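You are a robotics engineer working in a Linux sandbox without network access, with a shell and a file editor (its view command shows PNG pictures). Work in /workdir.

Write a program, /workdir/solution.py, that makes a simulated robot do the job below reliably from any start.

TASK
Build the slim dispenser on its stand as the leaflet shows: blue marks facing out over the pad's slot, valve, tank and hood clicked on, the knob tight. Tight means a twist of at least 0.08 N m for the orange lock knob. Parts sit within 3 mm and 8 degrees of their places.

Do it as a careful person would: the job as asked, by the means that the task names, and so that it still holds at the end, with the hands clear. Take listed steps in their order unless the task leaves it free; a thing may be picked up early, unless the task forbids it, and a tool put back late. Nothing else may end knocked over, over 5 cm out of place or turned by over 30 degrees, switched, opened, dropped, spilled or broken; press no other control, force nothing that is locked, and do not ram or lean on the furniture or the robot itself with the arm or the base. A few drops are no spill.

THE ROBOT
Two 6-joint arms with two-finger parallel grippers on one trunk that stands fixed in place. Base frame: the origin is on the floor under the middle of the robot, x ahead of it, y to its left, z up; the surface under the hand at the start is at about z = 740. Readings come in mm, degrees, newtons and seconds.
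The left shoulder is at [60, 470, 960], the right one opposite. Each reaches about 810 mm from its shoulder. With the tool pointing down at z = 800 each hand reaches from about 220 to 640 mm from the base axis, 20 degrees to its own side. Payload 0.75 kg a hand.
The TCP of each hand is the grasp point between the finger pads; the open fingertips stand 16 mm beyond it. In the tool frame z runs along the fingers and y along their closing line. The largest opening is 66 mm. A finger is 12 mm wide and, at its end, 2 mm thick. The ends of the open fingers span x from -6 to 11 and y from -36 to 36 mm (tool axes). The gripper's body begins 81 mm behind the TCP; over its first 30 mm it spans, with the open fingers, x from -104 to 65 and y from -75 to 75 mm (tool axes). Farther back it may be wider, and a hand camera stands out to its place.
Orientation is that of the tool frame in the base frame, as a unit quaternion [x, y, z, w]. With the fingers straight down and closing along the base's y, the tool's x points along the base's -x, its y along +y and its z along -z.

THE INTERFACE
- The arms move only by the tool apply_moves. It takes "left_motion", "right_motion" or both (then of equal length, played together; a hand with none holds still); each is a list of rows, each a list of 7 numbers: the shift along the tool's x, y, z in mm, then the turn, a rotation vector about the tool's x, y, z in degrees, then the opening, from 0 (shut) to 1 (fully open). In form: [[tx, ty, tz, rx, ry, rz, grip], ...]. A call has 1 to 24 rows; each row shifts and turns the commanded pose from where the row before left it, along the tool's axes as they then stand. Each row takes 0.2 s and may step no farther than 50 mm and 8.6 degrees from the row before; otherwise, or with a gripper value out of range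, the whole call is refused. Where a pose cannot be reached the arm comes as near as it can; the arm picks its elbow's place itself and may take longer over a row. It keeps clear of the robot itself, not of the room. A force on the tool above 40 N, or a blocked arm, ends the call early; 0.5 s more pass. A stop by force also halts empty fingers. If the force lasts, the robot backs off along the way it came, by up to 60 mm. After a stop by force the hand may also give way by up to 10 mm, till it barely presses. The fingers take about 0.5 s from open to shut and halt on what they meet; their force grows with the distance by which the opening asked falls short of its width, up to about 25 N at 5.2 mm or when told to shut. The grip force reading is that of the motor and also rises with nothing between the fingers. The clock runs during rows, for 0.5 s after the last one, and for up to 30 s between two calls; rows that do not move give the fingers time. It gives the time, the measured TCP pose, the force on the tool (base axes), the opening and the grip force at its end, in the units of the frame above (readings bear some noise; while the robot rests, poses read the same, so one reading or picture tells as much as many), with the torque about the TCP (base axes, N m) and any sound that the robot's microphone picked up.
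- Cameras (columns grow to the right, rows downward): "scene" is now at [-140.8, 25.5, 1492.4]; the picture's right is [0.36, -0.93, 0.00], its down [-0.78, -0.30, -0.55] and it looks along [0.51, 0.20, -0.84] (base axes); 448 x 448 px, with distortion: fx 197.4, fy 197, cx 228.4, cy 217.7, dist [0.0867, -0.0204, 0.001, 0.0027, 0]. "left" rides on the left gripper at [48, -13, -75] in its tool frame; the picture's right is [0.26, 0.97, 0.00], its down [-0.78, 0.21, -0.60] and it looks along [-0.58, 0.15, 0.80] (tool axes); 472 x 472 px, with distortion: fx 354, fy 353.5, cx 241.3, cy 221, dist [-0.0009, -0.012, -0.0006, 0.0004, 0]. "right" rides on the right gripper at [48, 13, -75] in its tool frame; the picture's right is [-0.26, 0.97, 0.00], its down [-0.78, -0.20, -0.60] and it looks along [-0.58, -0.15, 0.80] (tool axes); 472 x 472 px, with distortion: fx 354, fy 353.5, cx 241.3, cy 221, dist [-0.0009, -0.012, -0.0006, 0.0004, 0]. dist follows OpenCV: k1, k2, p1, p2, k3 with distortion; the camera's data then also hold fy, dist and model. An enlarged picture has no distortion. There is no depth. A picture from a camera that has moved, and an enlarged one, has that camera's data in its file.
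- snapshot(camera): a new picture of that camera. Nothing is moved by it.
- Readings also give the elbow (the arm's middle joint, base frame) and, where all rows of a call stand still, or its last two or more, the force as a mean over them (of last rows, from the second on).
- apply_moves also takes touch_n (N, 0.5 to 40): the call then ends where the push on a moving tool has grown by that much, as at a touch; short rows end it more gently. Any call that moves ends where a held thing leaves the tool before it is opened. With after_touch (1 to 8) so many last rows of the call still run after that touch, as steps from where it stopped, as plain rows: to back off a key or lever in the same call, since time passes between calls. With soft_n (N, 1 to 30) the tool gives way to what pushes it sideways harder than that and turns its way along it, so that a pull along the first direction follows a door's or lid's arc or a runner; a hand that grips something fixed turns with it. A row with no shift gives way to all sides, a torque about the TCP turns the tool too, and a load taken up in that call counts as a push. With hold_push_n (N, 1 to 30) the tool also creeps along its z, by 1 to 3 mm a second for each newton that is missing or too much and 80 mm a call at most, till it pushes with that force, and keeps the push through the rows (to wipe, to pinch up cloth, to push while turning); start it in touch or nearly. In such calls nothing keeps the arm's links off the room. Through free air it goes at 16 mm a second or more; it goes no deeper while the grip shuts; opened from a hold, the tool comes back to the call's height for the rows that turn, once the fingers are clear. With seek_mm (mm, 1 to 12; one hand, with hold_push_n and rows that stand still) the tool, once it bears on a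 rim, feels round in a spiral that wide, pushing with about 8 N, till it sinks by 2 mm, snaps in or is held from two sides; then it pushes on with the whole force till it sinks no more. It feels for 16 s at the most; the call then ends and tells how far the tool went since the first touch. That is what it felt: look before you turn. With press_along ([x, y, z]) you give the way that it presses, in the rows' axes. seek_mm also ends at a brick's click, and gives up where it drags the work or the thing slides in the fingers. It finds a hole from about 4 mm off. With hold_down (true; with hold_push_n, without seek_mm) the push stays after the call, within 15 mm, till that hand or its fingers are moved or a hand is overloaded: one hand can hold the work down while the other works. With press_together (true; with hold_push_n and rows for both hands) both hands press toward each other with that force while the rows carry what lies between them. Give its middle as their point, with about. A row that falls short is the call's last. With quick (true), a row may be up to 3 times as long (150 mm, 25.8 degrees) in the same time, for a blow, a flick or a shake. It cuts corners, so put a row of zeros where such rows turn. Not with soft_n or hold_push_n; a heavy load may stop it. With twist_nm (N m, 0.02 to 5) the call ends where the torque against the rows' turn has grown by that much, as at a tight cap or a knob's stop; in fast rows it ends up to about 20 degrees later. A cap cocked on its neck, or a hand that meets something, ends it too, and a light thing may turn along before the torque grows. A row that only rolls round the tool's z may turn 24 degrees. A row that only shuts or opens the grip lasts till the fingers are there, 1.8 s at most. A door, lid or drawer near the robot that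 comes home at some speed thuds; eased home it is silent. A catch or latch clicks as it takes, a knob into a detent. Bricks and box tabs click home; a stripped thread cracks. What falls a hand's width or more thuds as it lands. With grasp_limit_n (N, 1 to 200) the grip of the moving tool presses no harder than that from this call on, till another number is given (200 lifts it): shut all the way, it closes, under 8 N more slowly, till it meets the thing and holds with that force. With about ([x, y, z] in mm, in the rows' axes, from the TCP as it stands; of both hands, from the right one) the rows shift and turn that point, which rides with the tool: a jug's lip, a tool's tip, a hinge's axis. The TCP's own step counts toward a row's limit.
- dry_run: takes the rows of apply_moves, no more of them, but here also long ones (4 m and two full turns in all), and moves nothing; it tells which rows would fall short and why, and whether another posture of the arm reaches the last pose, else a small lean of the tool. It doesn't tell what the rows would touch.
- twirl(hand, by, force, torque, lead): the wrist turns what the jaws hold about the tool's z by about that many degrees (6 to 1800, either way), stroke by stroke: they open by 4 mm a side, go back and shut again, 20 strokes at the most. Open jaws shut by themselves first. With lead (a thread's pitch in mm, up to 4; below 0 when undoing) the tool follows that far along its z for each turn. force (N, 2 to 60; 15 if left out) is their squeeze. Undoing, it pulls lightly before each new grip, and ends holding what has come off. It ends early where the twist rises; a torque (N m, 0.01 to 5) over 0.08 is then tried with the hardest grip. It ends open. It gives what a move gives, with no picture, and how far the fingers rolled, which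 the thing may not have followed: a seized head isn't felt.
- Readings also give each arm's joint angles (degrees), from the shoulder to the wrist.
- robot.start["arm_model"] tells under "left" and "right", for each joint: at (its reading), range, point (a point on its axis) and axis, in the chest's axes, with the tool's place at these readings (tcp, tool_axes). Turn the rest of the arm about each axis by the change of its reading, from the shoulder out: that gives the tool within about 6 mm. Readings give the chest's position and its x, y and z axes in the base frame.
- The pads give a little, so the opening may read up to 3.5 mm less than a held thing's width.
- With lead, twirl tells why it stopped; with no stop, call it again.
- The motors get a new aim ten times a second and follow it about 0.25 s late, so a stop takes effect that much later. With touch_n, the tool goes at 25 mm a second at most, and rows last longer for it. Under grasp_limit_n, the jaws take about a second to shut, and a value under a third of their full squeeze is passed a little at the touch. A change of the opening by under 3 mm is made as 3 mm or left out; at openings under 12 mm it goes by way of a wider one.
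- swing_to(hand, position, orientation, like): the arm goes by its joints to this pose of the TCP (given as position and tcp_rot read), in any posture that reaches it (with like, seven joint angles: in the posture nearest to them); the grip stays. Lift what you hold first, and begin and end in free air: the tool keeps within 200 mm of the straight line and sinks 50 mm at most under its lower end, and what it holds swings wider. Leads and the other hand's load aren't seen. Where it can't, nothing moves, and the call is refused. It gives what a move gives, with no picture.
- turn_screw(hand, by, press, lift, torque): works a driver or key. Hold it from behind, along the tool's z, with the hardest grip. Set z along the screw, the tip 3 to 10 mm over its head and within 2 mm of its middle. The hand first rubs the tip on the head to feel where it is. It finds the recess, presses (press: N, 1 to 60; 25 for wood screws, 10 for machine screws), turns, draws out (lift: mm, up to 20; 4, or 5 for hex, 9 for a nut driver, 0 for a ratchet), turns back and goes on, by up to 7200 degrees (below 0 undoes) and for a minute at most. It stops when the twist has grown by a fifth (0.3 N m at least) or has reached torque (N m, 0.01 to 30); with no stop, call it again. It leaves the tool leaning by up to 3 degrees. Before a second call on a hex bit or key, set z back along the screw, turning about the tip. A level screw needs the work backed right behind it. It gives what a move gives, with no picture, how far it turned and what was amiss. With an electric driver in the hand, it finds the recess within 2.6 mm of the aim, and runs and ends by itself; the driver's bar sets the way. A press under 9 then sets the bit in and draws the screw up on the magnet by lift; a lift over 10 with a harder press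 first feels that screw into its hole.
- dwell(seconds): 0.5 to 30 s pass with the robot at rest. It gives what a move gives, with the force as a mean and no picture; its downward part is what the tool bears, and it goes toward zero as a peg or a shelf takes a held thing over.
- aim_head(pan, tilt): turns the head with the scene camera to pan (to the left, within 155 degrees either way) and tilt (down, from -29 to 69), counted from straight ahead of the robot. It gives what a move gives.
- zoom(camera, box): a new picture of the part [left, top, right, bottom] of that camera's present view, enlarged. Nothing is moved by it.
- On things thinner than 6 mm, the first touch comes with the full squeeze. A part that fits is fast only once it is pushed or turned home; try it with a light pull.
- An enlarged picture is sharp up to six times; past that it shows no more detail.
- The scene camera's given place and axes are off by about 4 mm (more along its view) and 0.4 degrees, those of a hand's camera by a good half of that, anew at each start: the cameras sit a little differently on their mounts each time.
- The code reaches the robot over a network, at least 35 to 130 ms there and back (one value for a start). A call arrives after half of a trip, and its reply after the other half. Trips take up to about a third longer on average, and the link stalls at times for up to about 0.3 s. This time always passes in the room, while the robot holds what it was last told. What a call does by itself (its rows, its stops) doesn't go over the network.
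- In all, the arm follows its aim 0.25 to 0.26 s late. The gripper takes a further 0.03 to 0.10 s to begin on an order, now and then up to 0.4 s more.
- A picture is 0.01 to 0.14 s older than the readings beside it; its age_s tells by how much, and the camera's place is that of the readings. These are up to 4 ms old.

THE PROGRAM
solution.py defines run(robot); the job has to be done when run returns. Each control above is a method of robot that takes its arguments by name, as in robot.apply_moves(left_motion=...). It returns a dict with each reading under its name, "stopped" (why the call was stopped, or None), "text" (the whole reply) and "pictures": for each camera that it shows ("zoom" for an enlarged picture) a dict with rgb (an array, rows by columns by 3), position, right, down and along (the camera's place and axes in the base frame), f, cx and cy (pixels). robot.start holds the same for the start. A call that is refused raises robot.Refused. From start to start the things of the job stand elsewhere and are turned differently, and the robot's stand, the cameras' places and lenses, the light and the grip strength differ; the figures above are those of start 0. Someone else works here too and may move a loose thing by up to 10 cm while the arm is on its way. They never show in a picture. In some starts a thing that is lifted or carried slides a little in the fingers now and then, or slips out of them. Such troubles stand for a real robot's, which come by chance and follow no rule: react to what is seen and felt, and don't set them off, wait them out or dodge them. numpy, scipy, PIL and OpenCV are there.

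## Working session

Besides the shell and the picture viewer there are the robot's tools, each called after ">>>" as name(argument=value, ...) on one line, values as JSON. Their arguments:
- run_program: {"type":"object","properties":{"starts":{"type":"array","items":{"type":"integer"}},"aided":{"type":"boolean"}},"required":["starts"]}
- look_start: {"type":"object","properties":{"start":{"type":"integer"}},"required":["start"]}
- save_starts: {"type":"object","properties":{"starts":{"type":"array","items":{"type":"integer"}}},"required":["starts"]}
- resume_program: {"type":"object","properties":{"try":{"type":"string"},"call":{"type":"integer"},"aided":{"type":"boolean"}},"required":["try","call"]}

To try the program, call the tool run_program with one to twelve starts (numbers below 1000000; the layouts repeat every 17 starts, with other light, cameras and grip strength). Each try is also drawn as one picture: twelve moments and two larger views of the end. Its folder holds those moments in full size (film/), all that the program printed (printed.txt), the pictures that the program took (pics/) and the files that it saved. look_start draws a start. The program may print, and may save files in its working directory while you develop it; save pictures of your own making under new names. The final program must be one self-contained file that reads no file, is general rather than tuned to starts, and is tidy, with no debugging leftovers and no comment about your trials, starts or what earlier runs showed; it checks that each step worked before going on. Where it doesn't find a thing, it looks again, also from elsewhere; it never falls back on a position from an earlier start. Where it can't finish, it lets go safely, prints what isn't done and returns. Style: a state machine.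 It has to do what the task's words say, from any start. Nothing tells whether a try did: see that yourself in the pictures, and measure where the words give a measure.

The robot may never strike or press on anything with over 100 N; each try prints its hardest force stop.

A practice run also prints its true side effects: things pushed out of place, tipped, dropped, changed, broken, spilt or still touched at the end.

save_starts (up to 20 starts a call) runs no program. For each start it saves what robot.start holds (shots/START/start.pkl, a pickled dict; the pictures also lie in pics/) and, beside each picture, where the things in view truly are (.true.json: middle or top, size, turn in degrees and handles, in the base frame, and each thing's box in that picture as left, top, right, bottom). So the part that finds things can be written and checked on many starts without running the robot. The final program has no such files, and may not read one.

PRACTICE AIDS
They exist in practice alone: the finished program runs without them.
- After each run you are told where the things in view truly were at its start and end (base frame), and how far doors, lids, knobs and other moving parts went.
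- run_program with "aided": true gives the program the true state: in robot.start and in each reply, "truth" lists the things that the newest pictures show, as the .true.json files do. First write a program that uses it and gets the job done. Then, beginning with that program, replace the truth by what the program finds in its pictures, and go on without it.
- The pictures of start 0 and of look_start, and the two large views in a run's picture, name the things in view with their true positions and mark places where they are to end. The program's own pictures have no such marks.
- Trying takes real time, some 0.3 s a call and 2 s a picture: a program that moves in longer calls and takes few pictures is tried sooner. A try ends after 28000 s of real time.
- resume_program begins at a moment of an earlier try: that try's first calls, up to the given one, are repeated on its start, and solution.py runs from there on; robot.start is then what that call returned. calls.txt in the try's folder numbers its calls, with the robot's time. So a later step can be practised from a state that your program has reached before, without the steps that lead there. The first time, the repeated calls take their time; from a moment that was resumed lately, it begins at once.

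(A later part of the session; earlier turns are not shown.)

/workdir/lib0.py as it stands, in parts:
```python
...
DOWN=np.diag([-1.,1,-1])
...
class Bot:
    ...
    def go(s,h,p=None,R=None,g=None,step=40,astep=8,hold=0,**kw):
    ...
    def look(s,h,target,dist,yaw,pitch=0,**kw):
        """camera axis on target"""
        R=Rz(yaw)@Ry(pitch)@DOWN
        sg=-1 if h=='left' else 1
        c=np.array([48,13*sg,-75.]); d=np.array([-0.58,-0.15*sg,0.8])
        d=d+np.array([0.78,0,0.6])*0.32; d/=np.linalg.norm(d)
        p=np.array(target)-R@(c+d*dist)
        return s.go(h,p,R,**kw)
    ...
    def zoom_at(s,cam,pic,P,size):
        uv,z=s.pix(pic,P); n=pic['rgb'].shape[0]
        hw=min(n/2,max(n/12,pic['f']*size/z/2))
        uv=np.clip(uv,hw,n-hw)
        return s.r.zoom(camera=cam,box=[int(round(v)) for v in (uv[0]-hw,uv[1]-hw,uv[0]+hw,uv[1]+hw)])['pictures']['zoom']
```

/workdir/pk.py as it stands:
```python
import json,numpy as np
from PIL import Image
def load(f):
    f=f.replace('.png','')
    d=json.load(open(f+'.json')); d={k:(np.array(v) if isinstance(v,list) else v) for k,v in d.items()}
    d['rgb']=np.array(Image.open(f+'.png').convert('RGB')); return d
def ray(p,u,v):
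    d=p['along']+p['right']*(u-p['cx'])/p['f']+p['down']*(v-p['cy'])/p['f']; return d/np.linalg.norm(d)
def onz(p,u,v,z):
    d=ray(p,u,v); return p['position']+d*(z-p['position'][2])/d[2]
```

View /tmp/a.png

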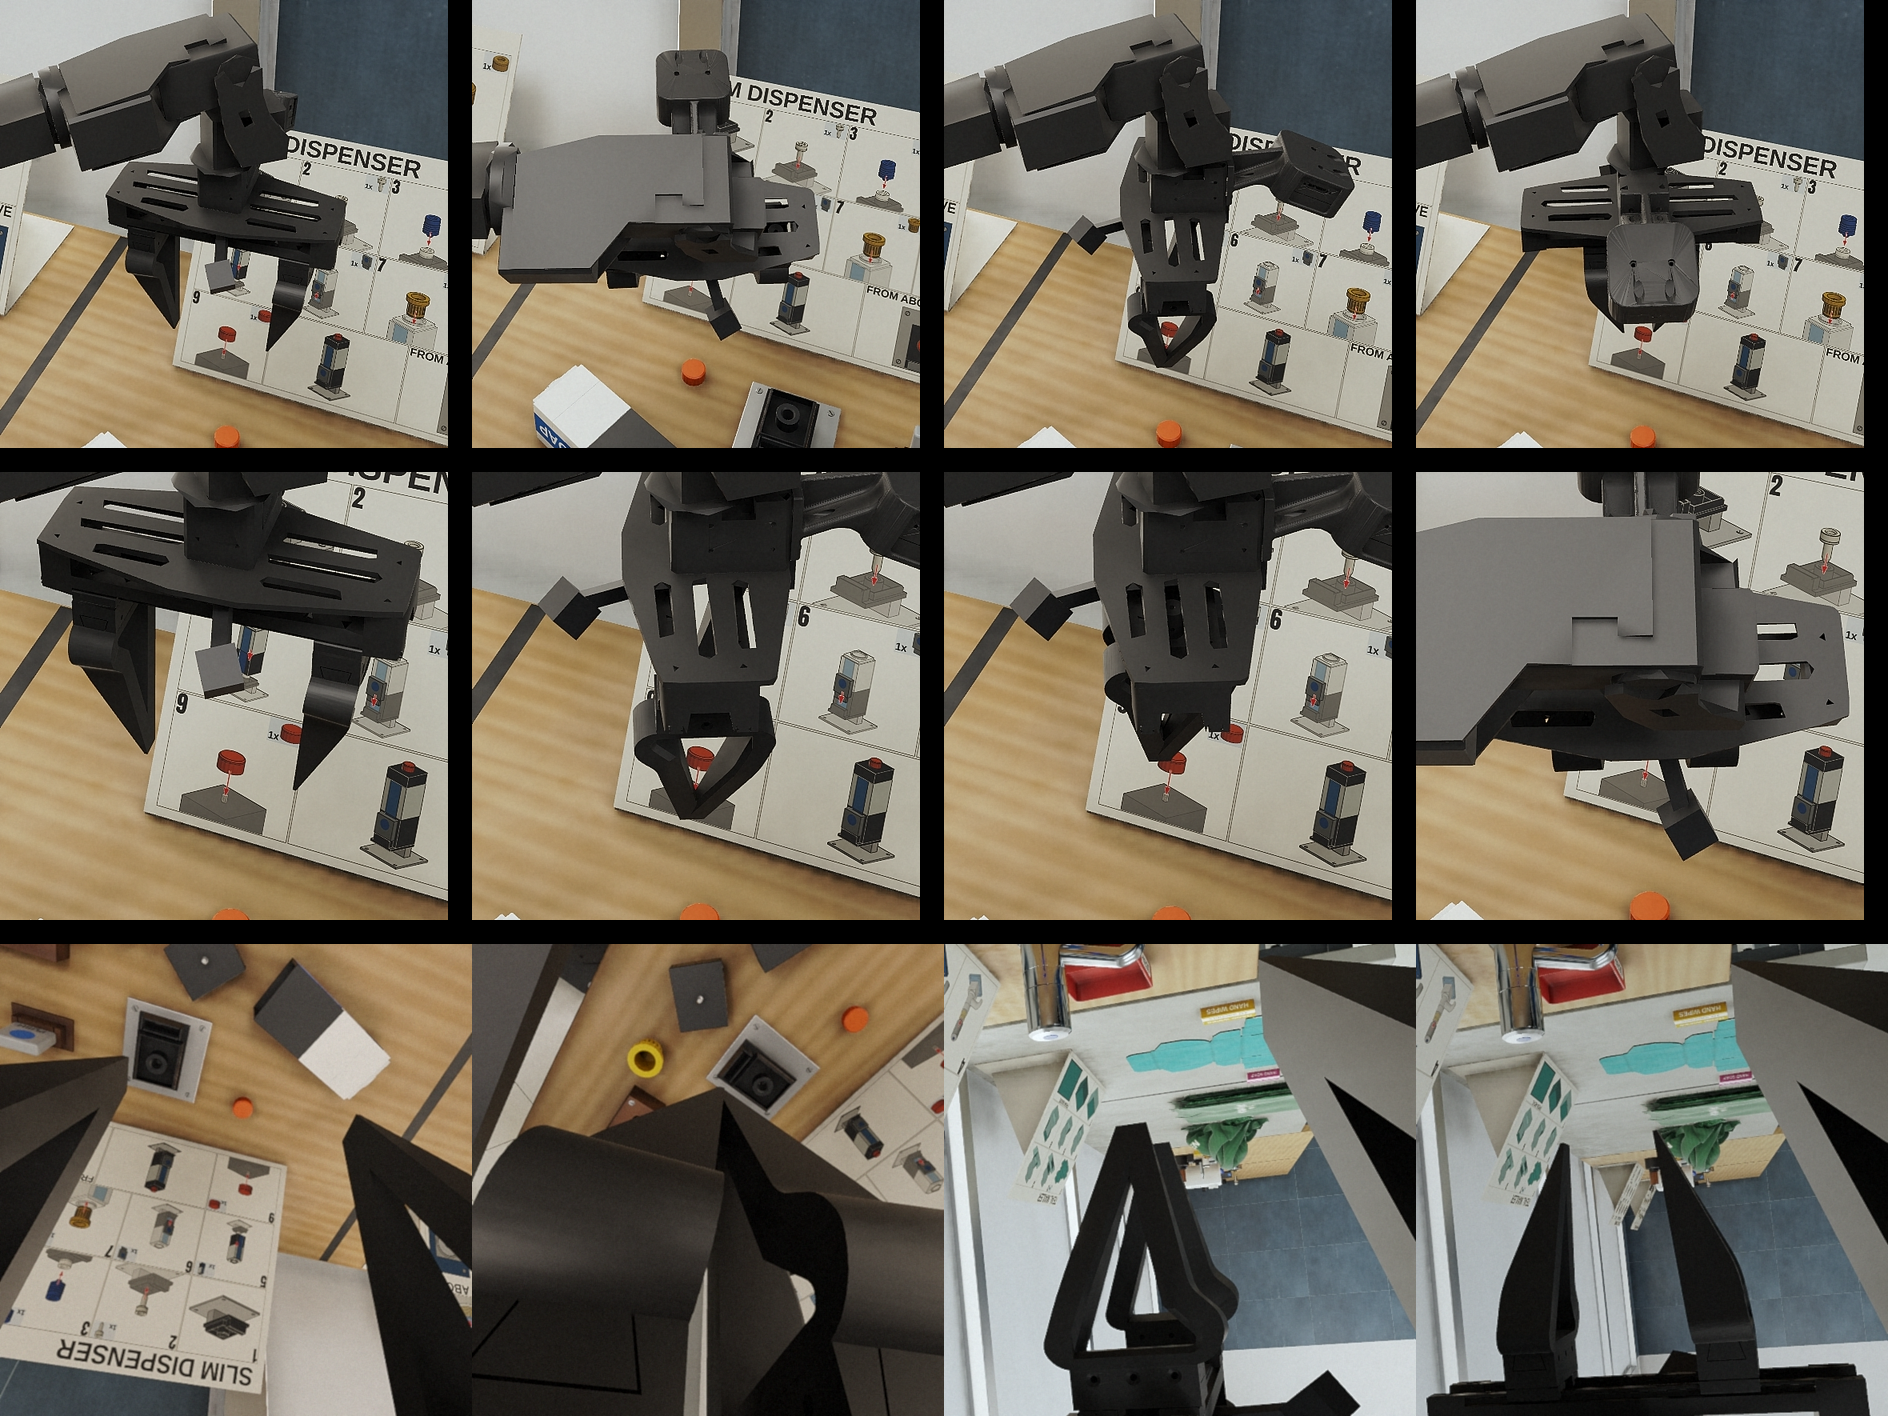

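```bash
cd /workdir; mkdir -p src; cat > src/a_geom.py <<'EOF'
import numpy as np
import cv2
from scipy.spatial.transform import Rotation

# --------------------------------------------------------------------------- poses

UP = np.array([0.0, 0.0, 1.0])


def unit(v):
    v = np.asarray(v, float)
    return v / max(np.linalg.norm(v), 1e-12)


def turn(vector):
    """Rotation matrix of a rotation vector in degrees."""
    return cv2.Rodrigues(np.radians(np.asarray(vector, float)))[0]


def turn_of(matrix):
    """Rotation vector in degrees of a rotation matrix or pose."""
    return Rotation.from_matrix(matrix[:3, :3]).as_rotvec(degrees=True)


def pose(position=(0, 0, 0), rotation=None):
    T = np.eye(4)
    T[:3, 3] = position
    if rotation is not None:
        T[:3, :3] = rotation
    return T


def spin(x=0.0, y=0.0, z=0.0):
    return pose(rotation=turn([x, y, z]))


def shift(x=0.0, y=0.0, z=0.0):
    return pose((x, y, z))


def inv(T):
    return pose(-T[:3, :3].T @ T[:3, 3], T[:3, :3].T)


def apply(T, points):
    return np.asarray(points, float) @ T[:3, :3].T + T[:3, 3]


def angle(a, b):
    return np.degrees(np.arccos(np.clip(unit(a) @ unit(b), -1, 1)))


def align(a, b):
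    """Shortest rotation that takes direction a to direction b."""
    axis = np.cross(unit(a), unit(b))
    if np.linalg.norm(axis) < 1e-9:
        axis = np.cross(a, (0.31, 0.87, 0.38))
    return turn(unit(axis) * angle(a, b))


def turned_about(T, point, rotation):
    return pose(point) @ pose(rotation=rotation) @ pose(-np.asarray(point)) @ T


def heading(v):
    return np.degrees(np.arctan2(v[1], v[0]))


def wrap(degrees, period=360.0):
    return (degrees + period / 2) % period - period / 2


def blend(A, B, share):
    return pose(A[:3, 3] + share * (B[:3, 3] - A[:3, 3]), A[:3, :3] @ turn(share * turn_of(inv(A) @ B)))


def gap(A, B):
    """Distance in mm and in degrees between two poses."""
    return np.linalg.norm(A[:3, 3] - B[:3, 3]), np.linalg.norm(turn_of(inv(A) @ B))


# --------------------------------------------------------------------------- shapes

def lathe(profile, paint, at=(0, 0), sides=32):
    """Skin of revolution; the profile of (radius, z) runs up the outside and inward over the top."""
    a = np.arange(sides) * 2 * np.pi / sides
    rings = [np.c_[at[0] + max(r, 0.01) * np.cos(a), at[1] + max(r, 0.01) * np.sin(a), np.full(sides, z)]
             for r, z in profile]
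    return np.array(rings), paint


def prism(profile, paint, at=(0, 0)):
    """Skin of rectangles; the profile holds (half length in x, half length in y, z)."""
    corners = np.array([[1, 1], [-1, 1], [-1, -1], [1, -1]])
    rings = [np.c_[corners * np.maximum([hx, hy], 0.01) + at, np.full(4, z)] for hx, hy, z in profile]
    return np.array(rings), paint


def block(hx, hy, z0, z1, paint, at=(0, 0)):
    return prism([(0, 0, z0), (hx, hy, z0), (hx, hy, z1), (0, 0, z1)], paint, at)


def moved(skin, T):
    return apply(T, skin[0]), skin[1]


class Shape:
    """Quad mesh with its creases. The rim of an open skin counts as a crease, so a flat skin is a printed mark."""

    def __init__(self, skins):
        quads, paints, ends, sides, rims = [], [], [], [], []
        for rings, paint in skins:
            k, n = rings.shape[:2]
            ahead = np.roll(rings, -1, axis=1)
            face = len(paints) + np.arange((k - 1) * n).reshape(k - 1, n)
            quads.append(np.stack([rings[:-1], ahead[:-1], ahead[1:], rings[1:]], 2).reshape(-1, 4, 3))
            paints += [paint] * face.size
            ends += [np.stack([rings, ahead], 2).reshape(-1, 2, 3), np.stack([rings[:-1], rings[1:]], 2).reshape(-1, 2, 3)]
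            sides += [np.stack([np.r_[face[:1], face], np.r_[face, face[-1:]]], 2).reshape(-1, 2),
                      np.stack([np.roll(face, 1, axis=1), face], 2).reshape(-1, 2)]
            rims += [np.repeat(np.isin(np.arange(k), (0, k - 1)), n), np.zeros(face.size, bool)]
        self.quads, self.paints = np.concatenate(quads), np.array(paints)
        normals = np.cross(self.quads[:, 2] - self.quads[:, 0], self.quads[:, 3] - self.quads[:, 1])
        self.areas = np.linalg.norm(normals, axis=1) / 2
        self.normals = normals / np.maximum(2 * self.areas, 1e-12)[:, None]
        self.middles = self.quads.mean(1)
        self.ends, self.sides = np.concatenate(ends), np.concatenate(sides)
        bend = np.einsum('ij,ij->i', self.normals[self.sides[:, 0]], self.normals[self.sides[:, 1]])
        self.crease = (bend < 0.93) | np.concatenate(rims)
        self.usable = np.linalg.norm(self.ends[:, 1] - self.ends[:, 0], axis=1) > 0.1
        self.points = self.quads.reshape(-1, 3)
        self.low, self.high = self.points.min(0), self.points.max(0)
        self.middle = (self.low + self.high) / 2
        self.radius = np.linalg.norm(self.points - self.middle, axis=1).max()

    def facing(self, eye):
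        return np.einsum('ij,ij->i', self.normals, eye - self.middles) > 0

    def hides(self, eye, points, slack=0.6):
        """Which points lie behind this shape as seen from the eye (all in the shape's frame)."""
        front = self.facing(eye) & (self.areas > 0.01)
        q, normals = self.quads[front] - eye, self.normals[front]
        rays = points - eye
        length = np.linalg.norm(rays, axis=1)
        rays = (rays / length[:, None]).astype(np.float32)
        inside = np.ones((len(points), len(q)), bool)
        for i in range(4):
            inside &= rays @ np.cross(q[:, i], q[:, (i + 1) % 4]).astype(np.float32).T <= 1e-4
        row, col = np.nonzero(inside)
        slope = np.minimum(np.einsum('ij,ij->i', rays[row], normals[col]), -1e-6)
        depth = np.einsum('ij,ij->i', q[col, 0], normals[col]) / slope
        hidden = np.zeros(len(points), bool)
        hidden[row[(depth > 0) & (depth < length[row] - np.minimum(slack / np.sqrt(-slope), 5 * slack))]] = True
        return hidden

    def edge_samples(self, eye, spacing):
        """Edge numbers and shares along them for the creases and outlines that face the eye."""
        front = self.facing(eye)[self.sides]
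        outline = front[:, 0] != front[:, 1]
        edges = np.nonzero(self.usable & (outline | (self.crease & front.any(1))))[0]
        a, b = self.ends[edges, 0] - eye, self.ends[edges, 1] - eye
        seen = np.linalg.norm(np.cross(a, b), axis=1) / np.linalg.norm(a + b, axis=1) * 2
        marks = np.r_[0, np.cumsum(seen)]
        along = np.arange(spacing / 2, marks[-1], spacing)
        index = np.searchsorted(marks, along) - 1
        return edges[index], (along - marks[index]) / seen[index], outline[edges[index]]

    def on_edges(self, edges, shares):
        a, b = self.ends[edges, 0], self.ends[edges, 1]
        return a + shares[:, None] * (b - a), (b - a) / np.linalg.norm(b - a, axis=1)[:, None]

    def face_samples(self, eye, count):
        """Points spread over the faces that the eye sees, with their paints."""
        rays = eye - self.middles
        weight = self.areas * np.maximum(np.einsum('ij,ij->i', self.normals, rays), 0)
        marks = np.cumsum(weight)
        k = np.arange(count)
        face = np.searchsorted(marks, (k + 0.5) / count * marks[-1])
        s, t = (0.1 + 0.8 * (k * 0.7549 % 1))[:, None], (0.1 + 0.8 * (k * 0.5698 % 1))[:, None]
        q = self.quads[face]
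        points = (1 - t) * ((1 - s) * q[:, 0] + s * q[:, 1]) + t * ((1 - s) * q[:, 3] + s * q[:, 2])
        keep = ~self.hides(eye, points, 0.02)
        return points[keep], self.paints[face[keep]]
EOF
cat > src/c_vision.py <<'EOF'
# --------------------------------------------------------------------------- pictures

class View:
    """One picture without distortion. `camera` is the camera's pose in the frame that the caller works in."""

    def __init__(self, picture, camera=None):
        self.rgb = np.ascontiguousarray(picture['rgb'])
        self.f, self.centre = float(picture['f']), np.array([picture['cx'], picture['cy']], float)
        self.size = self.rgb.shape[0]
        self.camera = camera_of(picture) if camera is None else camera
        self.tone = cv2.GaussianBlur(np.sqrt(self.rgb.astype(np.float32) + 4) * 16, (0, 0), 0.8)
        self.soft = cv2.GaussianBlur(self.rgb, (0, 0), 1.0)
        self.blockers = []

    @property
    def eye(self):
        return self.camera[:3, 3]

    def project(self, points):
        local = (np.asarray(points, float) - self.eye) @ self.camera[:3, :3]
        depth = np.maximum(local[..., 2], 1.0)
        return self.centre + self.f * local[..., :2] / depth[..., None], depth

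    def ray(self, uv):
        return self.camera[:3, :3] @ unit(np.r_[(np.asarray(uv) - self.centre) / self.f, 1])

    def at_height(self, uv, z):
        ray = self.ray(uv)
        return self.eye + ray * (z - self.eye[2]) / ray[2]

    def within(self, uv, margin=3):
        return ((uv > margin) & (uv < self.size - 1 - margin)).all(-1)

    def blocked(self, points, more=()):
        hidden = np.zeros(len(points), bool)
        for shape, T in list(self.blockers) + list(more):
            hidden |= shape.hides(apply(inv(T), self.eye), apply(inv(T), points))
        return hidden


def camera_of(picture):
    axes = np.c_[picture['right'], picture['down'], picture['along']]
    u, _, vt = np.linalg.svd(axes)
    return pose(picture['position'], u @ vt)


class Trace:
    """The visible edges of a shape in one view, with the picture's edges found near them."""

    def __init__(self, view, shape, T, spacing=5.0, hidden_by=(), margin=3):
        eye = apply(inv(T), view.eye)
        depth = np.linalg.norm(eye - shape.middle)
        edges, shares, outline = shape.edge_samples(eye, max(spacing * depth / view.f, shape.radius / 45))
        points, ways = shape.on_edges(edges, shares)
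        keep = view.within(view.project(apply(T, points))[0], margin)
        keep[keep] = ~shape.hides(eye, points[keep])
        self.unblocked = keep.sum()
        keep[keep] = ~view.blocked(apply(T, points[keep]), hidden_by)
        self.view, self.points, self.ways = view, points[keep], ways[keep]
        self.edges, self.shares, self.outline = edges[keep], shares[keep], outline[keep]
        self.place(T)

    def place(self, T):
        self.uv = self.view.project(apply(T, self.points))[0]
        along = self.view.project(apply(T, self.points + 0.1 * self.ways))[0] - self.uv
        self.along = along / np.maximum(np.linalg.norm(along, axis=1), 1e-9)[:, None]
        self.across = self.along[:, ::-1] * (1, -1)

    def search(self, reach, keep=4):
        """Finds the strongest steps in colour across each edge, up to `reach` pixels from it."""
        if not len(self.points):
            self.offsets = self.strength = np.zeros((0, keep))
            return
        steps = np.arange(-reach - 2, reach + 3, dtype=float)
        grid = self.uv[:, None] + steps[None, :, None] * self.across[:, None]
        profile = sum(cv2.remap(self.view.tone, (grid + t * self.along[:, None]).astype(np.float32), None,
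                                cv2.INTER_LINEAR, borderMode=cv2.BORDER_REPLICATE) for t in (-3, -1.5, 0, 1.5, 3)) / 5
        slope = np.linalg.norm(profile[:, 2:] - profile[:, :-2], axis=2) / 2
        left, mid, right = slope[:, :-2], slope[:, 1:-1], slope[:, 2:]
        peaks = np.where((mid >= left) & (mid > right), mid, 0)
        best = np.argsort(-peaks, axis=1)[:, :keep]
        fine = (left - right) / np.minimum(2 * (left - 2 * mid + right), -1e-6)
        self.offsets = steps[2:-2][best] + np.clip(np.take_along_axis(fine, best, 1), -0.5, 0.5)
        height = np.take_along_axis(peaks, best, 1)
        self.strength = height ** 2 / (height ** 2 + 4.0 ** 2) * np.sqrt(height / np.maximum(height[:, :1], 1e-6))

    def errors(self, points, scale):
        """Signed distances in pixels from the projected points to the likeliest found edges, and their weights."""
        moved_by = np.einsum('ij,ij->i', self.view.project(points)[0] - self.uv, self.across)
        errors = self.offsets - moved_by[:, None]
        weights = self.strength / (1 + (errors / scale) ** 2) ** 2
        best = weights.argmax(1)[:, None]
        return np.take_along_axis(errors, best, 1)[:, 0], np.take_along_axis(weights, best, 1)[:, 0]

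    def slopes(self, points, pivot):
        """Change of those distances per mm of shift and per degree of turn about the pivot."""
        view = self.view
        local = (points - view.eye) @ view.camera[:3, :3]
        g = np.c_[self.across, -np.einsum('ij,ij->i', self.across, local[:, :2]) / local[:, 2]]
        g = (g * view.f / local[:, 2:]) @ view.camera[:3, :3].T
        return np.c_[g, np.radians(np.cross(points - pivot, g))]


def refine(views, shape, T, spread, reaches=(10, 5, 3, 2), prior=None, hidden_by=(), spacing=5.0):
    """Fits the shape's pose to the edges in the views. `spread` (6 x n) spans the allowed change from the prior,
    as shifts in mm and turns in degrees about the shape's middle. Returns the pose and the share of edges met."""
    prior = T if prior is None else prior
    T = T.copy()
    stiffness = np.linalg.inv(spread @ spread.T + np.eye(6) * 1e-7)
    traces = []
    for i, reach in enumerate(reaches):
        if i % 2 == 0:
            traces = [Trace(v, shape, T, spacing, hidden_by) for v in views]
            traces = [t for t in traces if len(t.points) > 5]
        if not traces:
            return T, 0.0
        for trace in traces:
            trace.place(T)
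            trace.search(reach)
        for scale in (reach * 0.8, reach * 0.6, reach * 0.4, reach * 0.4):
            pivot = apply(T, shape.middle)
            away = np.r_[pivot - apply(prior, shape.middle), turn_of(T @ inv(prior))]
            H, g = stiffness.copy(), -stiffness @ away
            for trace in traces:
                points = apply(T, trace.points)
                errors, weights = trace.errors(points, scale)
                J = trace.slopes(points, pivot)
                weights = weights / (reach * 0.7) ** 2
                H += J.T @ (J * weights[:, None])
                g += J.T @ (errors * weights)
            step = np.linalg.solve(H, g)
            T = pose(step[:3]) @ turned_about(T, pivot, turn(step[3:]))
    return T, float(np.concatenate([t.errors(apply(T, t.points), 2.0)[1] for t in traces]).mean())


def loose(mm, degrees):
    return np.diag(np.r_[np.ones(3) * mm, np.ones(3) * degrees])


def edge_maps(view, shrink):
    """For eight directions, how well each place of the shrunken picture lies on an edge of that direction."""
    small = cv2.resize(view.tone, None, fx=1 / shrink, fy=1 / shrink, interpolation=cv2.INTER_AREA)
    gx, gy = cv2.Sobel(small, cv2.CV_32F, 1, 0) / 8, cv2.Sobel(small, cv2.CV_32F, 0, 1) / 8
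    best = (gx ** 2 + gy ** 2).argmax(2)[..., None]
    gx, gy = np.take_along_axis(gx, best, 2)[..., 0], np.take_along_axis(gy, best, 2)[..., 0]
    power, way = gx ** 2 + gy ** 2, np.arctan2(gy, gx)
    power = power / (power + 4.0 ** 2)
    maps = [power * np.cos(way - k * np.pi / 8) ** 6 for k in range(8)]
    return [cv2.GaussianBlur(m - 0.7 * power * 0.31, (0, 0), 0.8) for m in maps]


def slide(view, shape, T, reach_mm, count=3, hidden_by=(), shrink=3):
    """Slides the shape's edges over the picture; returns the best scores with the poses that belong to them."""
    if not hasattr(view, 'maps'):
        view.maps = edge_maps(view, shrink)
    middle = apply(T, shape.middle)
    uv, depth = view.project(middle)
    reach = int(min(reach_mm * view.f / depth, view.size / 2) / shrink) + 1
    trace = Trace(view, shape, T, 6.0, hidden_by, margin=-reach * shrink // 2)
    if len(trace.points) < 10:
        return []
    pad = 2 * reach + 2
    maps = [np.pad(m, pad) for m in view.maps]
    spots = np.round((trace.uv + 0.5) / shrink - 0.5).astype(int) + pad - reach
    kinds = np.round(np.arctan2(trace.across[:, 1], trace.across[:, 0]) / np.pi * 8).astype(int) % 8
    score = np.zeros((2 * reach + 1,) * 2, np.float32)
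    for (u, v), k in zip(spots, kinds):
        score += maps[k][v:v + 2 * reach + 1, u:u + 2 * reach + 1]
    score /= len(spots)
    found = []
    for _ in range(count):
        v, u = np.unravel_index(score.argmax(), score.shape)
        ray = view.ray(uv + (np.array([u, v]) - reach) * shrink)
        found.append((float(score[v, u]), pose(view.eye + ray * np.linalg.norm(middle - view.eye) - middle) @ T))
        score[max(v - 3, 0):v + 4, max(u - 3, 0):u + 4] = -1
    return found
EOF
cat > dev.py <<'EOF'
"""development helpers: loads all src files into one namespace"""
import glob,json,pickle,sys,os
import numpy as np
from PIL import Image
for _f in sorted(glob.glob('/workdir/src/*.py')): exec(compile(open(_f).read(),_f,'exec'))
from pk import load
def draw(view,items,scale=1.5,rot=True,gain=1.0,crop=None):
    im=np.clip(255*(view.rgb/255.)**(1/gain),0,255).astype(np.uint8)
    im=cv2.resize(im,None,fx=scale,fy=scale,interpolation=cv2.INTER_CUBIC)
    for k,(shape,T) in enumerate(items):
        t=Trace(view,shape,T,4.0,[it for j,it in enumerate(items) if j!=k])
        for u,v in (t.uv+0.5)*scale-0.5:
            cv2.circle(im,(int(u*16),int(v*16)),10,[(0,255,0),(255,0,255),(0,255,255),(255,255,0)][k%4],-1,cv2.LINE_AA,4)
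    return im[::-1,::-1] if rot else im
def sheet(ims,out='/tmp/a.png',cols=3):
    w=max(i.shape[1] for i in ims);h=max(i.shape[0] for i in ims)
    W=np.zeros((h*((len(ims)+cols-1)//cols),w*min(cols,len(ims)),3),np.uint8)
    for k,i in enumerate(ims): W[(k//cols)*h:(k//cols)*h+i.shape[0],(k%cols)*w:(k%cols)*w+i.shape[1]]=i
    Image.fromarray(W).save(out)
def bundle(make,par,free,obs,reaches=(8,5,3,2,2),verbose=True,prior=3.0):
    """obs: list of [view,T]; fits dimensions and poses together"""
    par=dict(par); p0=dict(par)
    for reach in reaches:
        shape=make(par)
        tr=[Trace(v,shape,T,3.0) for v,T in obs]
        for t in tr: t.search(reach)
        for it in range(5):
            shape=make(par); n=len(free); N=n+6*len(obs)
            H=np.eye(N)*1e-3; g=np.zeros(N)
            for i,k in enumerate(free): H[i,i]+=1/prior**2; g[i]+=(p0[k]-par[k])/prior**2
            alt=[make({**par,k:par[k]+0.01}) for k in free]; sc=[]
            for j,(t,o) in enumerate(zip(tr,obs)):
                T=o[1]; P0=shape.on_edges(t.edges,t.shares)[0]; P=apply(T,P0)
                e,w=t.errors(P,reach*(0.7 if it<2 else 0.4)); Jp=t.slopes(P,apply(T,shape.middle))
                J=np.zeros((len(P),N)); J[:,n+6*j:n+6*j+6]=Jp
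                for i,a in enumerate(alt): J[:,i]=np.einsum('ij,ij->i',Jp[:,:3],(a.on_edges(t.edges,t.shares)[0]-P0)@T[:3,:3].T)/0.01
                H+=J.T@(J*w[:,None])/reach**2*4; g+=J.T@(e*w)/reach**2*4; sc.append(t.errors(P,2.0)[1].mean())
            d=np.linalg.solve(H,g)
            for i,k in enumerate(free): par[k]+=d[i]
            for j,o in enumerate(obs):
                s=d[n+6*j:n+6*j+6]; o[1]=pose(s[:3])@turned_about(o[1],apply(o[1],shape.middle),turn(s[3:]))
    if verbose:
        sd=np.sqrt(np.diag(np.linalg.inv(H)))
        print(' '.join(f'{k}={par[k]:.2f}±{sd[i]:.2f}' for i,k in enumerate(free))); print('scores',np.round(sc,2))
    return par
def hunt(view,shape,T,reach=15,spread=None,yaws=(0,),scales=(1,)):
    c=[]
    m=apply(T,shape.middle)
    for y in yaws:
        for s in scales:
            c+=slide(view,shape,pose((m-view.eye)*(s-1))@turned_about(T,m,turn([0,0,y])),reach,2)
    c.sort(key=lambda a:-a[0])
    r=[refine([view],shape,A,loose(10,4) if spread is None else spread,(12,8,5,3,2,2)) for s,A in c[:4]]
    return max(r,key=lambda a:a[1])
np.set_printoptions(suppress=True,precision=2,linewidth=170)
EOF
cat > m_stand.py <<'EOF'
from dev import *
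def make(p):
    g=type('P',(),p)
    sk=[prism([(g.px,g.py,0),(g.px,g.py,g.pz),(0,0,g.pz)],'steel',(g.pc,0)),
        prism([(g.ux,g.uy,g.pz),(g.ux,g.uy,g.b0)],'steel',(g.uc,0)),
        block((g.bb+g.bf)/2,g.by,g.b0,g.b1,'dark',((g.bb-g.bf)/2,0)),
        prism([(g.sx,g.sy,g.b1),(g.sx,g.sy,g.s1),(g.sx-g.sc,g.sy-g.sc,g.s2),(g.sx-g.sw,g.sy-g.sw,g.s2),(g.sx-g.sw,g.sy-g.sw,g.b1)],'dark'),
        lathe([(g.r,g.b1),(g.r,g.rz),(g.rc,g.rz),(g.rh,g.rz-g.rd),(g.rh,g.b1)],'dark'),
        prism([(g.lx,g.ly,g.b1),(g.lx,g.ly,g.lz),(g.lx-g.lw,g.ly-g.lw,g.lz),(g.ix,g.iy,g.lz-g.ld),(g.ix,g.iy,g.b1)],'dark',(g.lc,0))]
    for x in (g.wx,-g.wx):
        for y in (g.wy,-g.wy): sk.append(lathe([(g.wr,g.pz),(g.wr,g.pz+g.wz),(0,g.pz+g.wz)],'steel',(x+g.pc,y),16))
    return Shape(sk)
par=dict(px=58,py=50,pz=3,pc=0,ux=8,uy=15,uc=24,b0=31,b1=37,bb=33,bf=50,by=28,sx=30,sy=25,s1=42,s2=46,sc=2.3,sw=3.8,r=12,rz=50,rc=7.5,rh=5.8,rd=1.7,lx=7,ly=20.5,lz=53,lw=1,ix=4,iy=17.5,ld=3,lc=-42.5,wx=49,wy=41,wr=3.7,wz=1)
if __name__=='__main__':
    Z=sorted(glob.glob('runs/003_start4/pics/*zoom.png'))
    obs=[]
    for z in Z[:4]+[Z[5]]:
        v=View(load(z)); T,s=hunt(v,make(par),pose((420,90,740)),15,yaws=(-3,0,3),scales=(0.96,1,1.04)); print(s,T[:3,3],turn_of(T)); obs.append([v,T])
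    par=bundle(make,par,[k for k in par if k not in('py','pz')],obs,(10,8,6,5,3,2,2))
    for v,T in obs: print(T[:3,3],turn_of(T))
    sheet([draw(v,[(make(par),T)],1.6,gain=1.8) for v,T in obs[:4]],cols=2)
    pickle.dump(par,open('/tmp/stand.pkl','wb'))
EOF
time python3 m_stand.py
```

```text
0.6217868925081257 [423.44  92.11 738.64] [ 0.89 -1.73 -2.26]
0.6085343119871764 [422.05  92.67 738.8 ] [ 0.63 -1.89 -2.14]
0.5329856510314757 [421.39  90.33 738.93] [ 1.62 -0.28 -1.96]
0.4783444399425031 [418.61  88.11 737.34] [ 0.33 -1.01 -2.08]
0.5504426367763173 [418.28  74.24 728.18] [ 0.84 -0.03 -3.09]
px=56.52±0.12 pc=3.33±0.12 ux=9.70±0.16 uy=18.49±0.47 uc=25.17±0.27 b0=29.10±0.13 b1=35.30±0.12 bb=32.87±0.05 bf=51.30±0.09 by=27.86±0.03 sx=29.77±0.03 sy=24.69±0.03 s1=40.98±0.13 s2=44.16±0.12 sc=2.01±0.03 sw=3.15±0.03 r=11.93±0.03 rz=49.38±0.13 rc=7.56±0.04 rh=6.03±0.05 rd=1.70±0.11 lx=7.32±0.03 ly=21.79±0.05 lz=51.24±0.14 lw=1.61±0.03 ix=4.16±0.03 iy=18.67±0.08 ld=3.07±0.09 lc=-42.59±0.04 wx=46.98±0.13 wy=40.25±0.09 wr=4.05±0.06 wz=-0.05±0.20
scores [0.73 0.75 0.72 0.72 0.63]
[422.09  92.1  739.42] [ 0.75  0.19 -2.2 ]
[420.54  92.65 739.31] [ 0.35  0.18 -2.04]
[422.54  90.27 739.01] [ 1.98 -0.36 -1.97]
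[418.45  88.32 738.22] [ 1.14 -0.73 -2.5 ]
[416.01  78.42 731.54] [ 1.25  0.03 -2.52]
real	0m7.397s
user	0m11.678s
sys	0m0.248s
```

View /tmp/a.png

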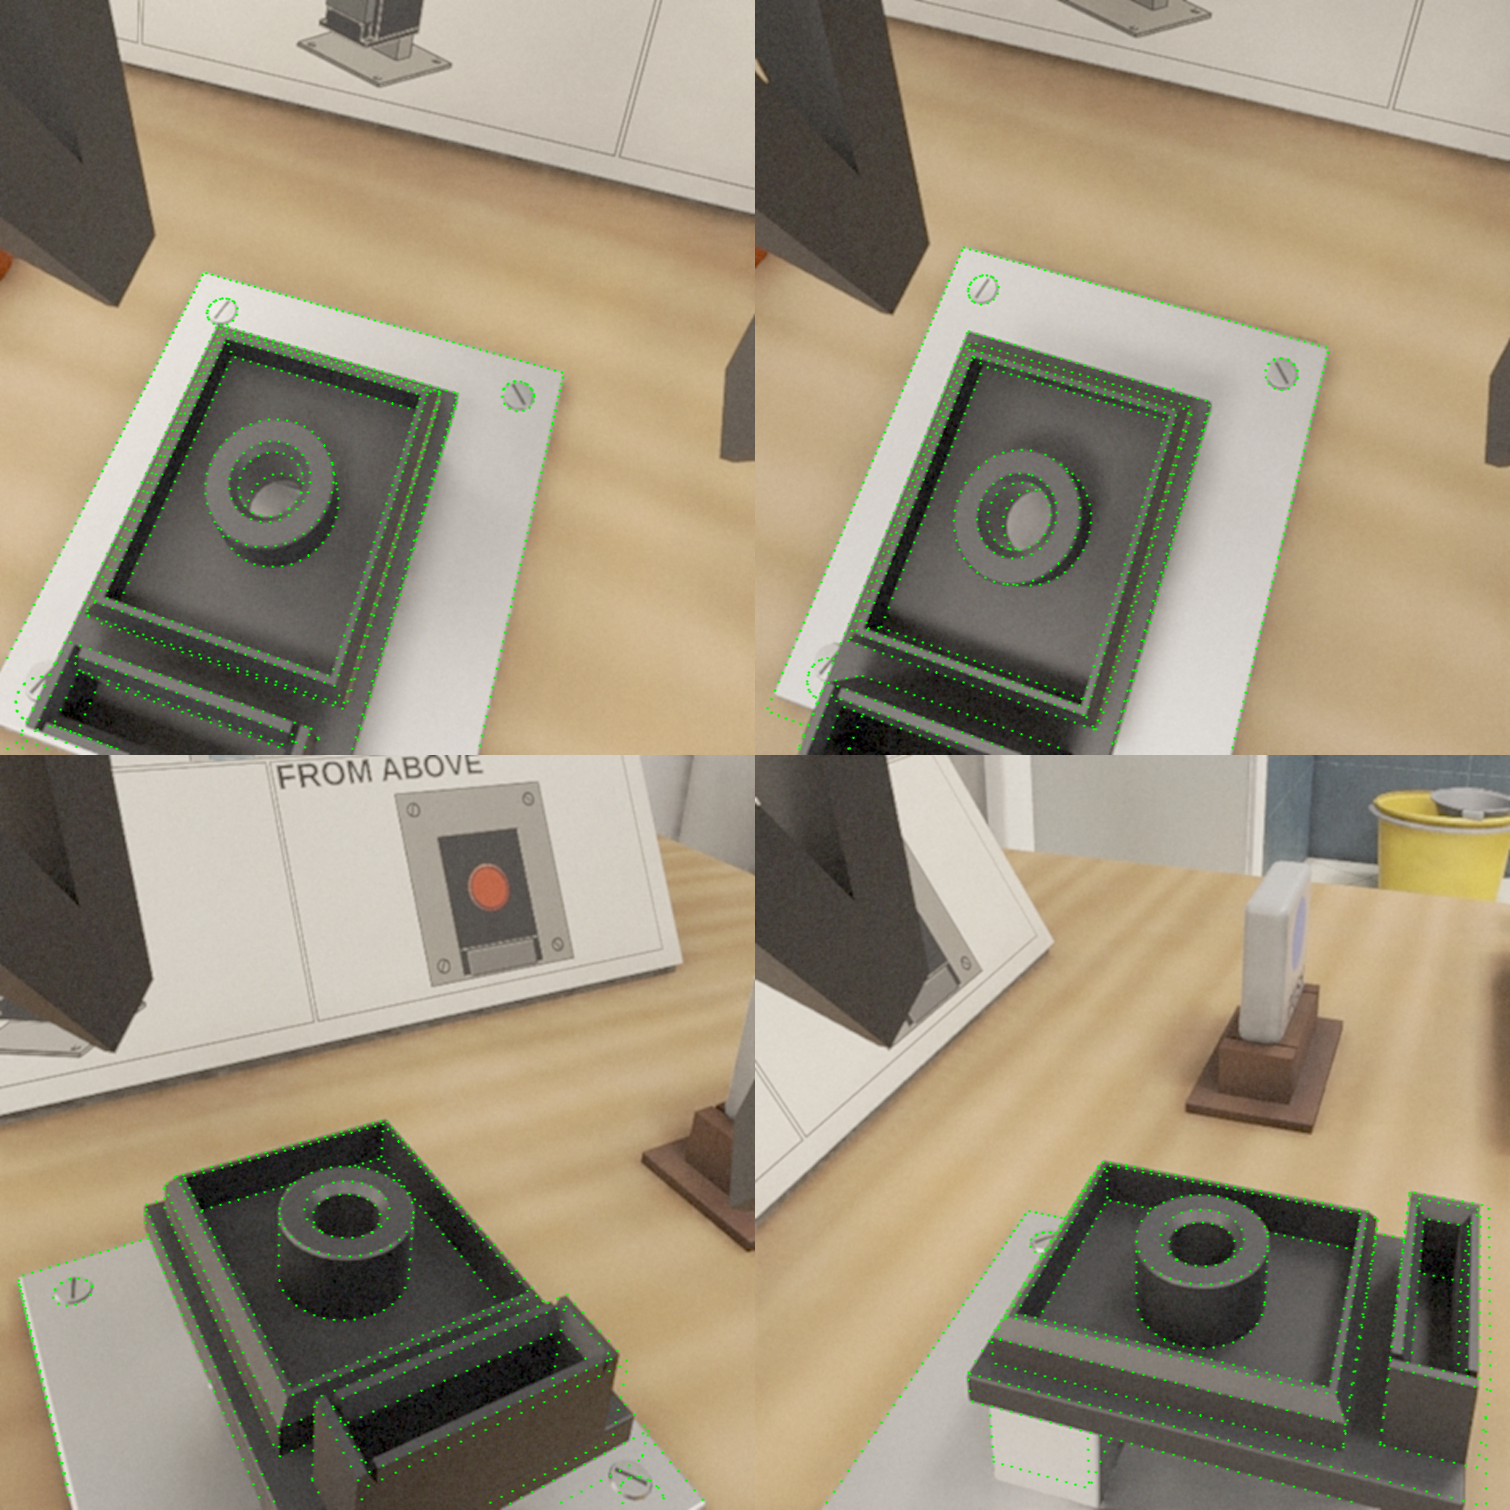

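```bash
cd /workdir; python3 - <<'EOF'
import re
s=open('src/c_vision.py').read()
s=s.replace("""        self.tone = cv2.GaussianBlur(np.sqrt(self.rgb.astype(np.float32) + 4) * 16, (0, 0), 0.8)
        self.soft = cv2.GaussianBlur(self.rgb, (0, 0), 1.0)
""","""        self.soft = cv2.GaussianBlur(self.rgb.astype(np.float32), (0, 0), 0.8)
        self.tone = np.sqrt(self.soft + 4) * 16
""")
s=s.replace("cv2.remap(self.view.tone,","cv2.remap(self.view.soft,")
s=s.replace("peaks = np.where((mid >= left) & (mid > right), mid, 0)","peaks = np.where((mid >= left) & (mid > right), mid, 0) * 8 / np.sqrt(profile[:, 2:-2].mean(2) + 4)")
open('src/c_vision.py','w').write(s)
EOF
cat > ex3.py <<'EOF'
def run(robot):
    b=Bot(robot); rec=[]
    def shot(h,P,size,tag):
        p,R=b.pose(h); sg=-1 if h=='left' else 1
        A=np.array([[0.26*-sg,0.97,0],[-0.78,-0.205*sg,-0.6],[-0.58,-0.15*sg,0.8]])@R.T
        pic=dict(position=p+R@[48,13*sg,-75],right=A[0],down=A[1],along=A[2],f=354,cx=241.3,cy=221,rgb=np.zeros((472,1)))
        z=b.zoom_at(h,pic,P,size)
        rec.append(dict(tag=tag,h=h,pic=z,cmd=b.cmd[h],last={k:v for k,v in b.last.items() if k not in('pictures','truth')}))
    b.go('right',[330,-420,1060],DOWN)
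    S=np.array([420,90,775.])
    for h,L in (('left',[(0,0,230),(0,-30,220),(-45,-30,220),(-45,0,230),(-90,-30,220),(-90,0,230),(-130,-20,230),(30,-30,230),(-45,-50,230),(-45,-30,330),(-45,-30,180)]),
                ('right',[(57,-35,220),(20,-45,220),(90,-45,220),(57,-55,230),(57,-35,330),(57,-35,180)])):
        for yaw,pitch,dist in L:
            b.look(h,S,dist,yaw,pitch,hold=2); shot(h,S,165,'stand')
        if h=='left':
            p0=b.cmd[h][0].copy()
            for ax in range(3):
                for d in (2,4,6,4,2,0,-2,-4,-2,0):
                    p=p0.copy(); p[ax]+=d
                    b.go(h,p); shot(h,S,165,'step')
            b.go(h,[330,200,1000],DOWN)
            for name,P,size,views in [('tank',(340+30,264+70,770),110,[(-113,-30,200),(-80,-30,200),(-150,-25,200)]),('tank',(340-30,264-70,770),110,[(67,-30,200),(40,-30,200)]),
                ('hood',(306,119,755),110,[(-50,-25,200),(-50,10,200),(-110,-25,200)]),('knob',(465,206,747),50,[(-40,-30,200),(-40,5,180)]),('strainer',(293,27,758),70,[(-60,-30,200),(-60,0,200)])]:
                for yaw,pitch,dist in views:
                    b.look(h,P,dist,yaw,pitch,hold=2); shot(h,P,size,name)
                b.go(h,b.cmd[h][0]+[0,0,60])
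            b.go('left',[330,420,1060],DOWN)
    pickle.dump(rec,open('rec.pkl','wb'))
EOF
cat lib0.py ex3.py > solution.py
```

```text
(no output)
```

>>> run_program(starts=[4], aided=true)

```text
start 4: the program ran to its end; ended at 91 s after 126 calls; force stops 0; side effects: none; picture: runs/005_start4/film.png
truly, at the start (base frame, mm): white nozzle middle [330.0, -211.0, 760.0], turned 49.0 degrees; blue pump middle [325.0, -100.0, 784.0], turned -90.0 degrees; grey push pad middle [435.0, -55.0, 775.0], turned -90.0 degrees; yellow strainer middle [293.0, 27.0, 758.0], turned -18.0 degrees; red valve middle [325.0, -150.0, 776.0], turned -90.0 degrees; dispenser tank body middle [340.0, 264.0, 768.0], turned 67.0 degrees; tank hood middle [306.0, 119.0, 757.0], turned 44.0 degrees; orange lock knob middle [465.0, 206.0, 747.0], turned -160.0 degrees; dispenser leaflet middle [639.0, 90.0, 873.0], turned -90.0 degrees
truly, at the end (base frame, mm): white nozzle middle [330.0, -211.0, 760.0], turned 49.0 degrees; blue pump middle [325.0, -100.0, 784.0], turned -90.0 degrees; grey push pad middle [435.0, -55.0, 775.0], turned -90.0 degrees; yellow strainer middle [293.0, 27.0, 758.0], turned -18.0 degrees; red valve middle [325.0, -150.0, 776.0], turned -90.0 degrees; dispenser tank body middle [340.0, 264.0, 768.0], turned 67.0 degrees; tank hood middle [306.0, 119.0, 757.0], turned 44.0 degrees; orange lock knob middle [465.0, 206.0, 747.0], turned -160.0 degrees; dispenser leaflet middle [639.0, 90.0, 873.0], turned -90.0 degrees
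truly, parts that move: light switch rocker turns from -7 (shut) to 7 (open) degrees: 7 at the start, 7 to 7 on the way, 7 at the end
 err [  77.7 -104.2 -187.5] [-16.8 -39.1 -41.4] F [1.9, -1.9, -2.5] w 66.0
left cmd [382.8 403.6 860.4] err [  28.4 -306.3  -46.6] [-12.6  -2.5  66.4] F [-0.9, 0.4, -0.2] w 66.0
left cmd [342.8 399.3 860.4] err [  69.6 -300.8  -46.8] [-10.8  -5.4  34.4] F [-0.6, 0.0, 0.0] w 66.0
left cmd [415.  377.8 866.1] err [  -3.1 -280.5  -52.1] [-19.3   2.2 102.6] F [-1.6, 1.1, 1.0] w 66.0
left cmd [415.  377.8 926.1] err [ -12.4 -270.7  -58.6] [-19.2   3.4 102.5] F [1.7, -1.7, -1.4] w 66.0
left cmd [297.2 124.4 860.4] err [262.9 -53.2  15.6] [-18.6  11.9 164.8] F [-2.5, 1.3, 0.0] w 66.0
left cmd [267.  137.8 860.4] err [292.6 -66.4  15.7] [  15.4  -15.9 -165.9] F [-3.0, 0.8, 0.3] w 66.0
left cmd [267.  137.8 920.4] err [ 2.803e+02 -5.630e+01 -2.000e-01] [  14.7  -15.4 -166. ] F [5.8, -3.6, 0.7] w 66.0
left cmd [255.1 155.7 851.1] err [292.5 -72.8  80.2] [ -5.  -16.6 -80.6] F [-2.3, 1.9, 1.4] w 66.0
left cmd [297.6 105.1 868.6] err [215.5 -55.2  63.6] [-16.3 -15.3 -82.2] F [6.1, -4.9, 0.6] w 66.0
left cmd [312.3 181.5 851.1] err [ 212.7 -131.1   93.4] [  5.9 -23.2 -27.3] F [-1.2, 0.7, 0.6] w 66.0
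left cmd [312.3 181.5 911.1] err [ 190.4 -129.8   79.9] [  6.  -22.5 -27.9] F [-1.4, 1.9, -0.6] w 66.0
left cmd [402.2 238.6 837.4] err [ 222.  -181.2  135.8] [  6.1 -22.3 -28.5] F [-5.4, 3.6, 0.0] w 66.0
left cmd [456.9 196.4 841.4] err [ 175.3 -138.6  132.5] [-21.  -40.7 -32.9] F [-5.2, 3.5, -1.4] w 66.0
left cmd [456.9 196.4 901.4] err [ 143.6 -117.3  102.1] [-20.8 -39.8 -33. ] F [4.8, -3.0, 0.6] w 66.0
left cmd [245.2  79.1 848.4] err [185.2 -35.7   3.4] [-21.1 -41.8 -32.8] F [1.2, -0.7, 1.7] w 66.0
left cmd [272.4  31.9 870.8] err [136.8  -9.8  -9. ] [-27.8 -41.6 -35. ] F [0.2, 0.7, -2.6] w 66.0
left cmd [272.4  31.9 930.8] err [111.3  22.  -23.6] [-28.3 -42.6 -35.1] F [1.8, -0.9, -1.6] w 66.0
left cmd [ 330.  420. 1060.] err [  51.3 -363.3 -153.8] [ -3.7 -56.1 -90.2] F [1.7, -2.1, -1.4] w 66.0
right cmd [354.3  22.3 870.9] err [ 3.2 -3.7 -1.6] [-0.7  0.2 -0.7] F [-1.9, -2.3, 0.9] w 66.0
right cmd [312.5  70.3 853.3] err [ 29.2 -21.8  -6. ] [-0.5  0.6 -4.7] F [3.7, -11.0, -0.2] w 66.0
right cmd [401.8 -17.8 853.3] err [-44.4  42.7 -11.2] [ -1.5  -0.3 -33.3] F [0.3, 3.3, -2.0] w 66.0
right cmd [333.1  -7.7 836.3] err [28.5 31.   6.9] [-9.2  5.5 -2.4] F [1.4, 2.3, -2.0] w 66.0
right cmd [293.6 -42.5 935.8] err [ 40.2  27.7 -25.5] [-14.    8.   -3.5] F [2.5, -4.1, -16.2] w 66.0
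right cmd [376.4  45.9 847.3] err [-7.4 -7.3 57.9] [-8.8  5.1 -2.2] F [-4.8, -11.3, 6.6] w 65.6
```

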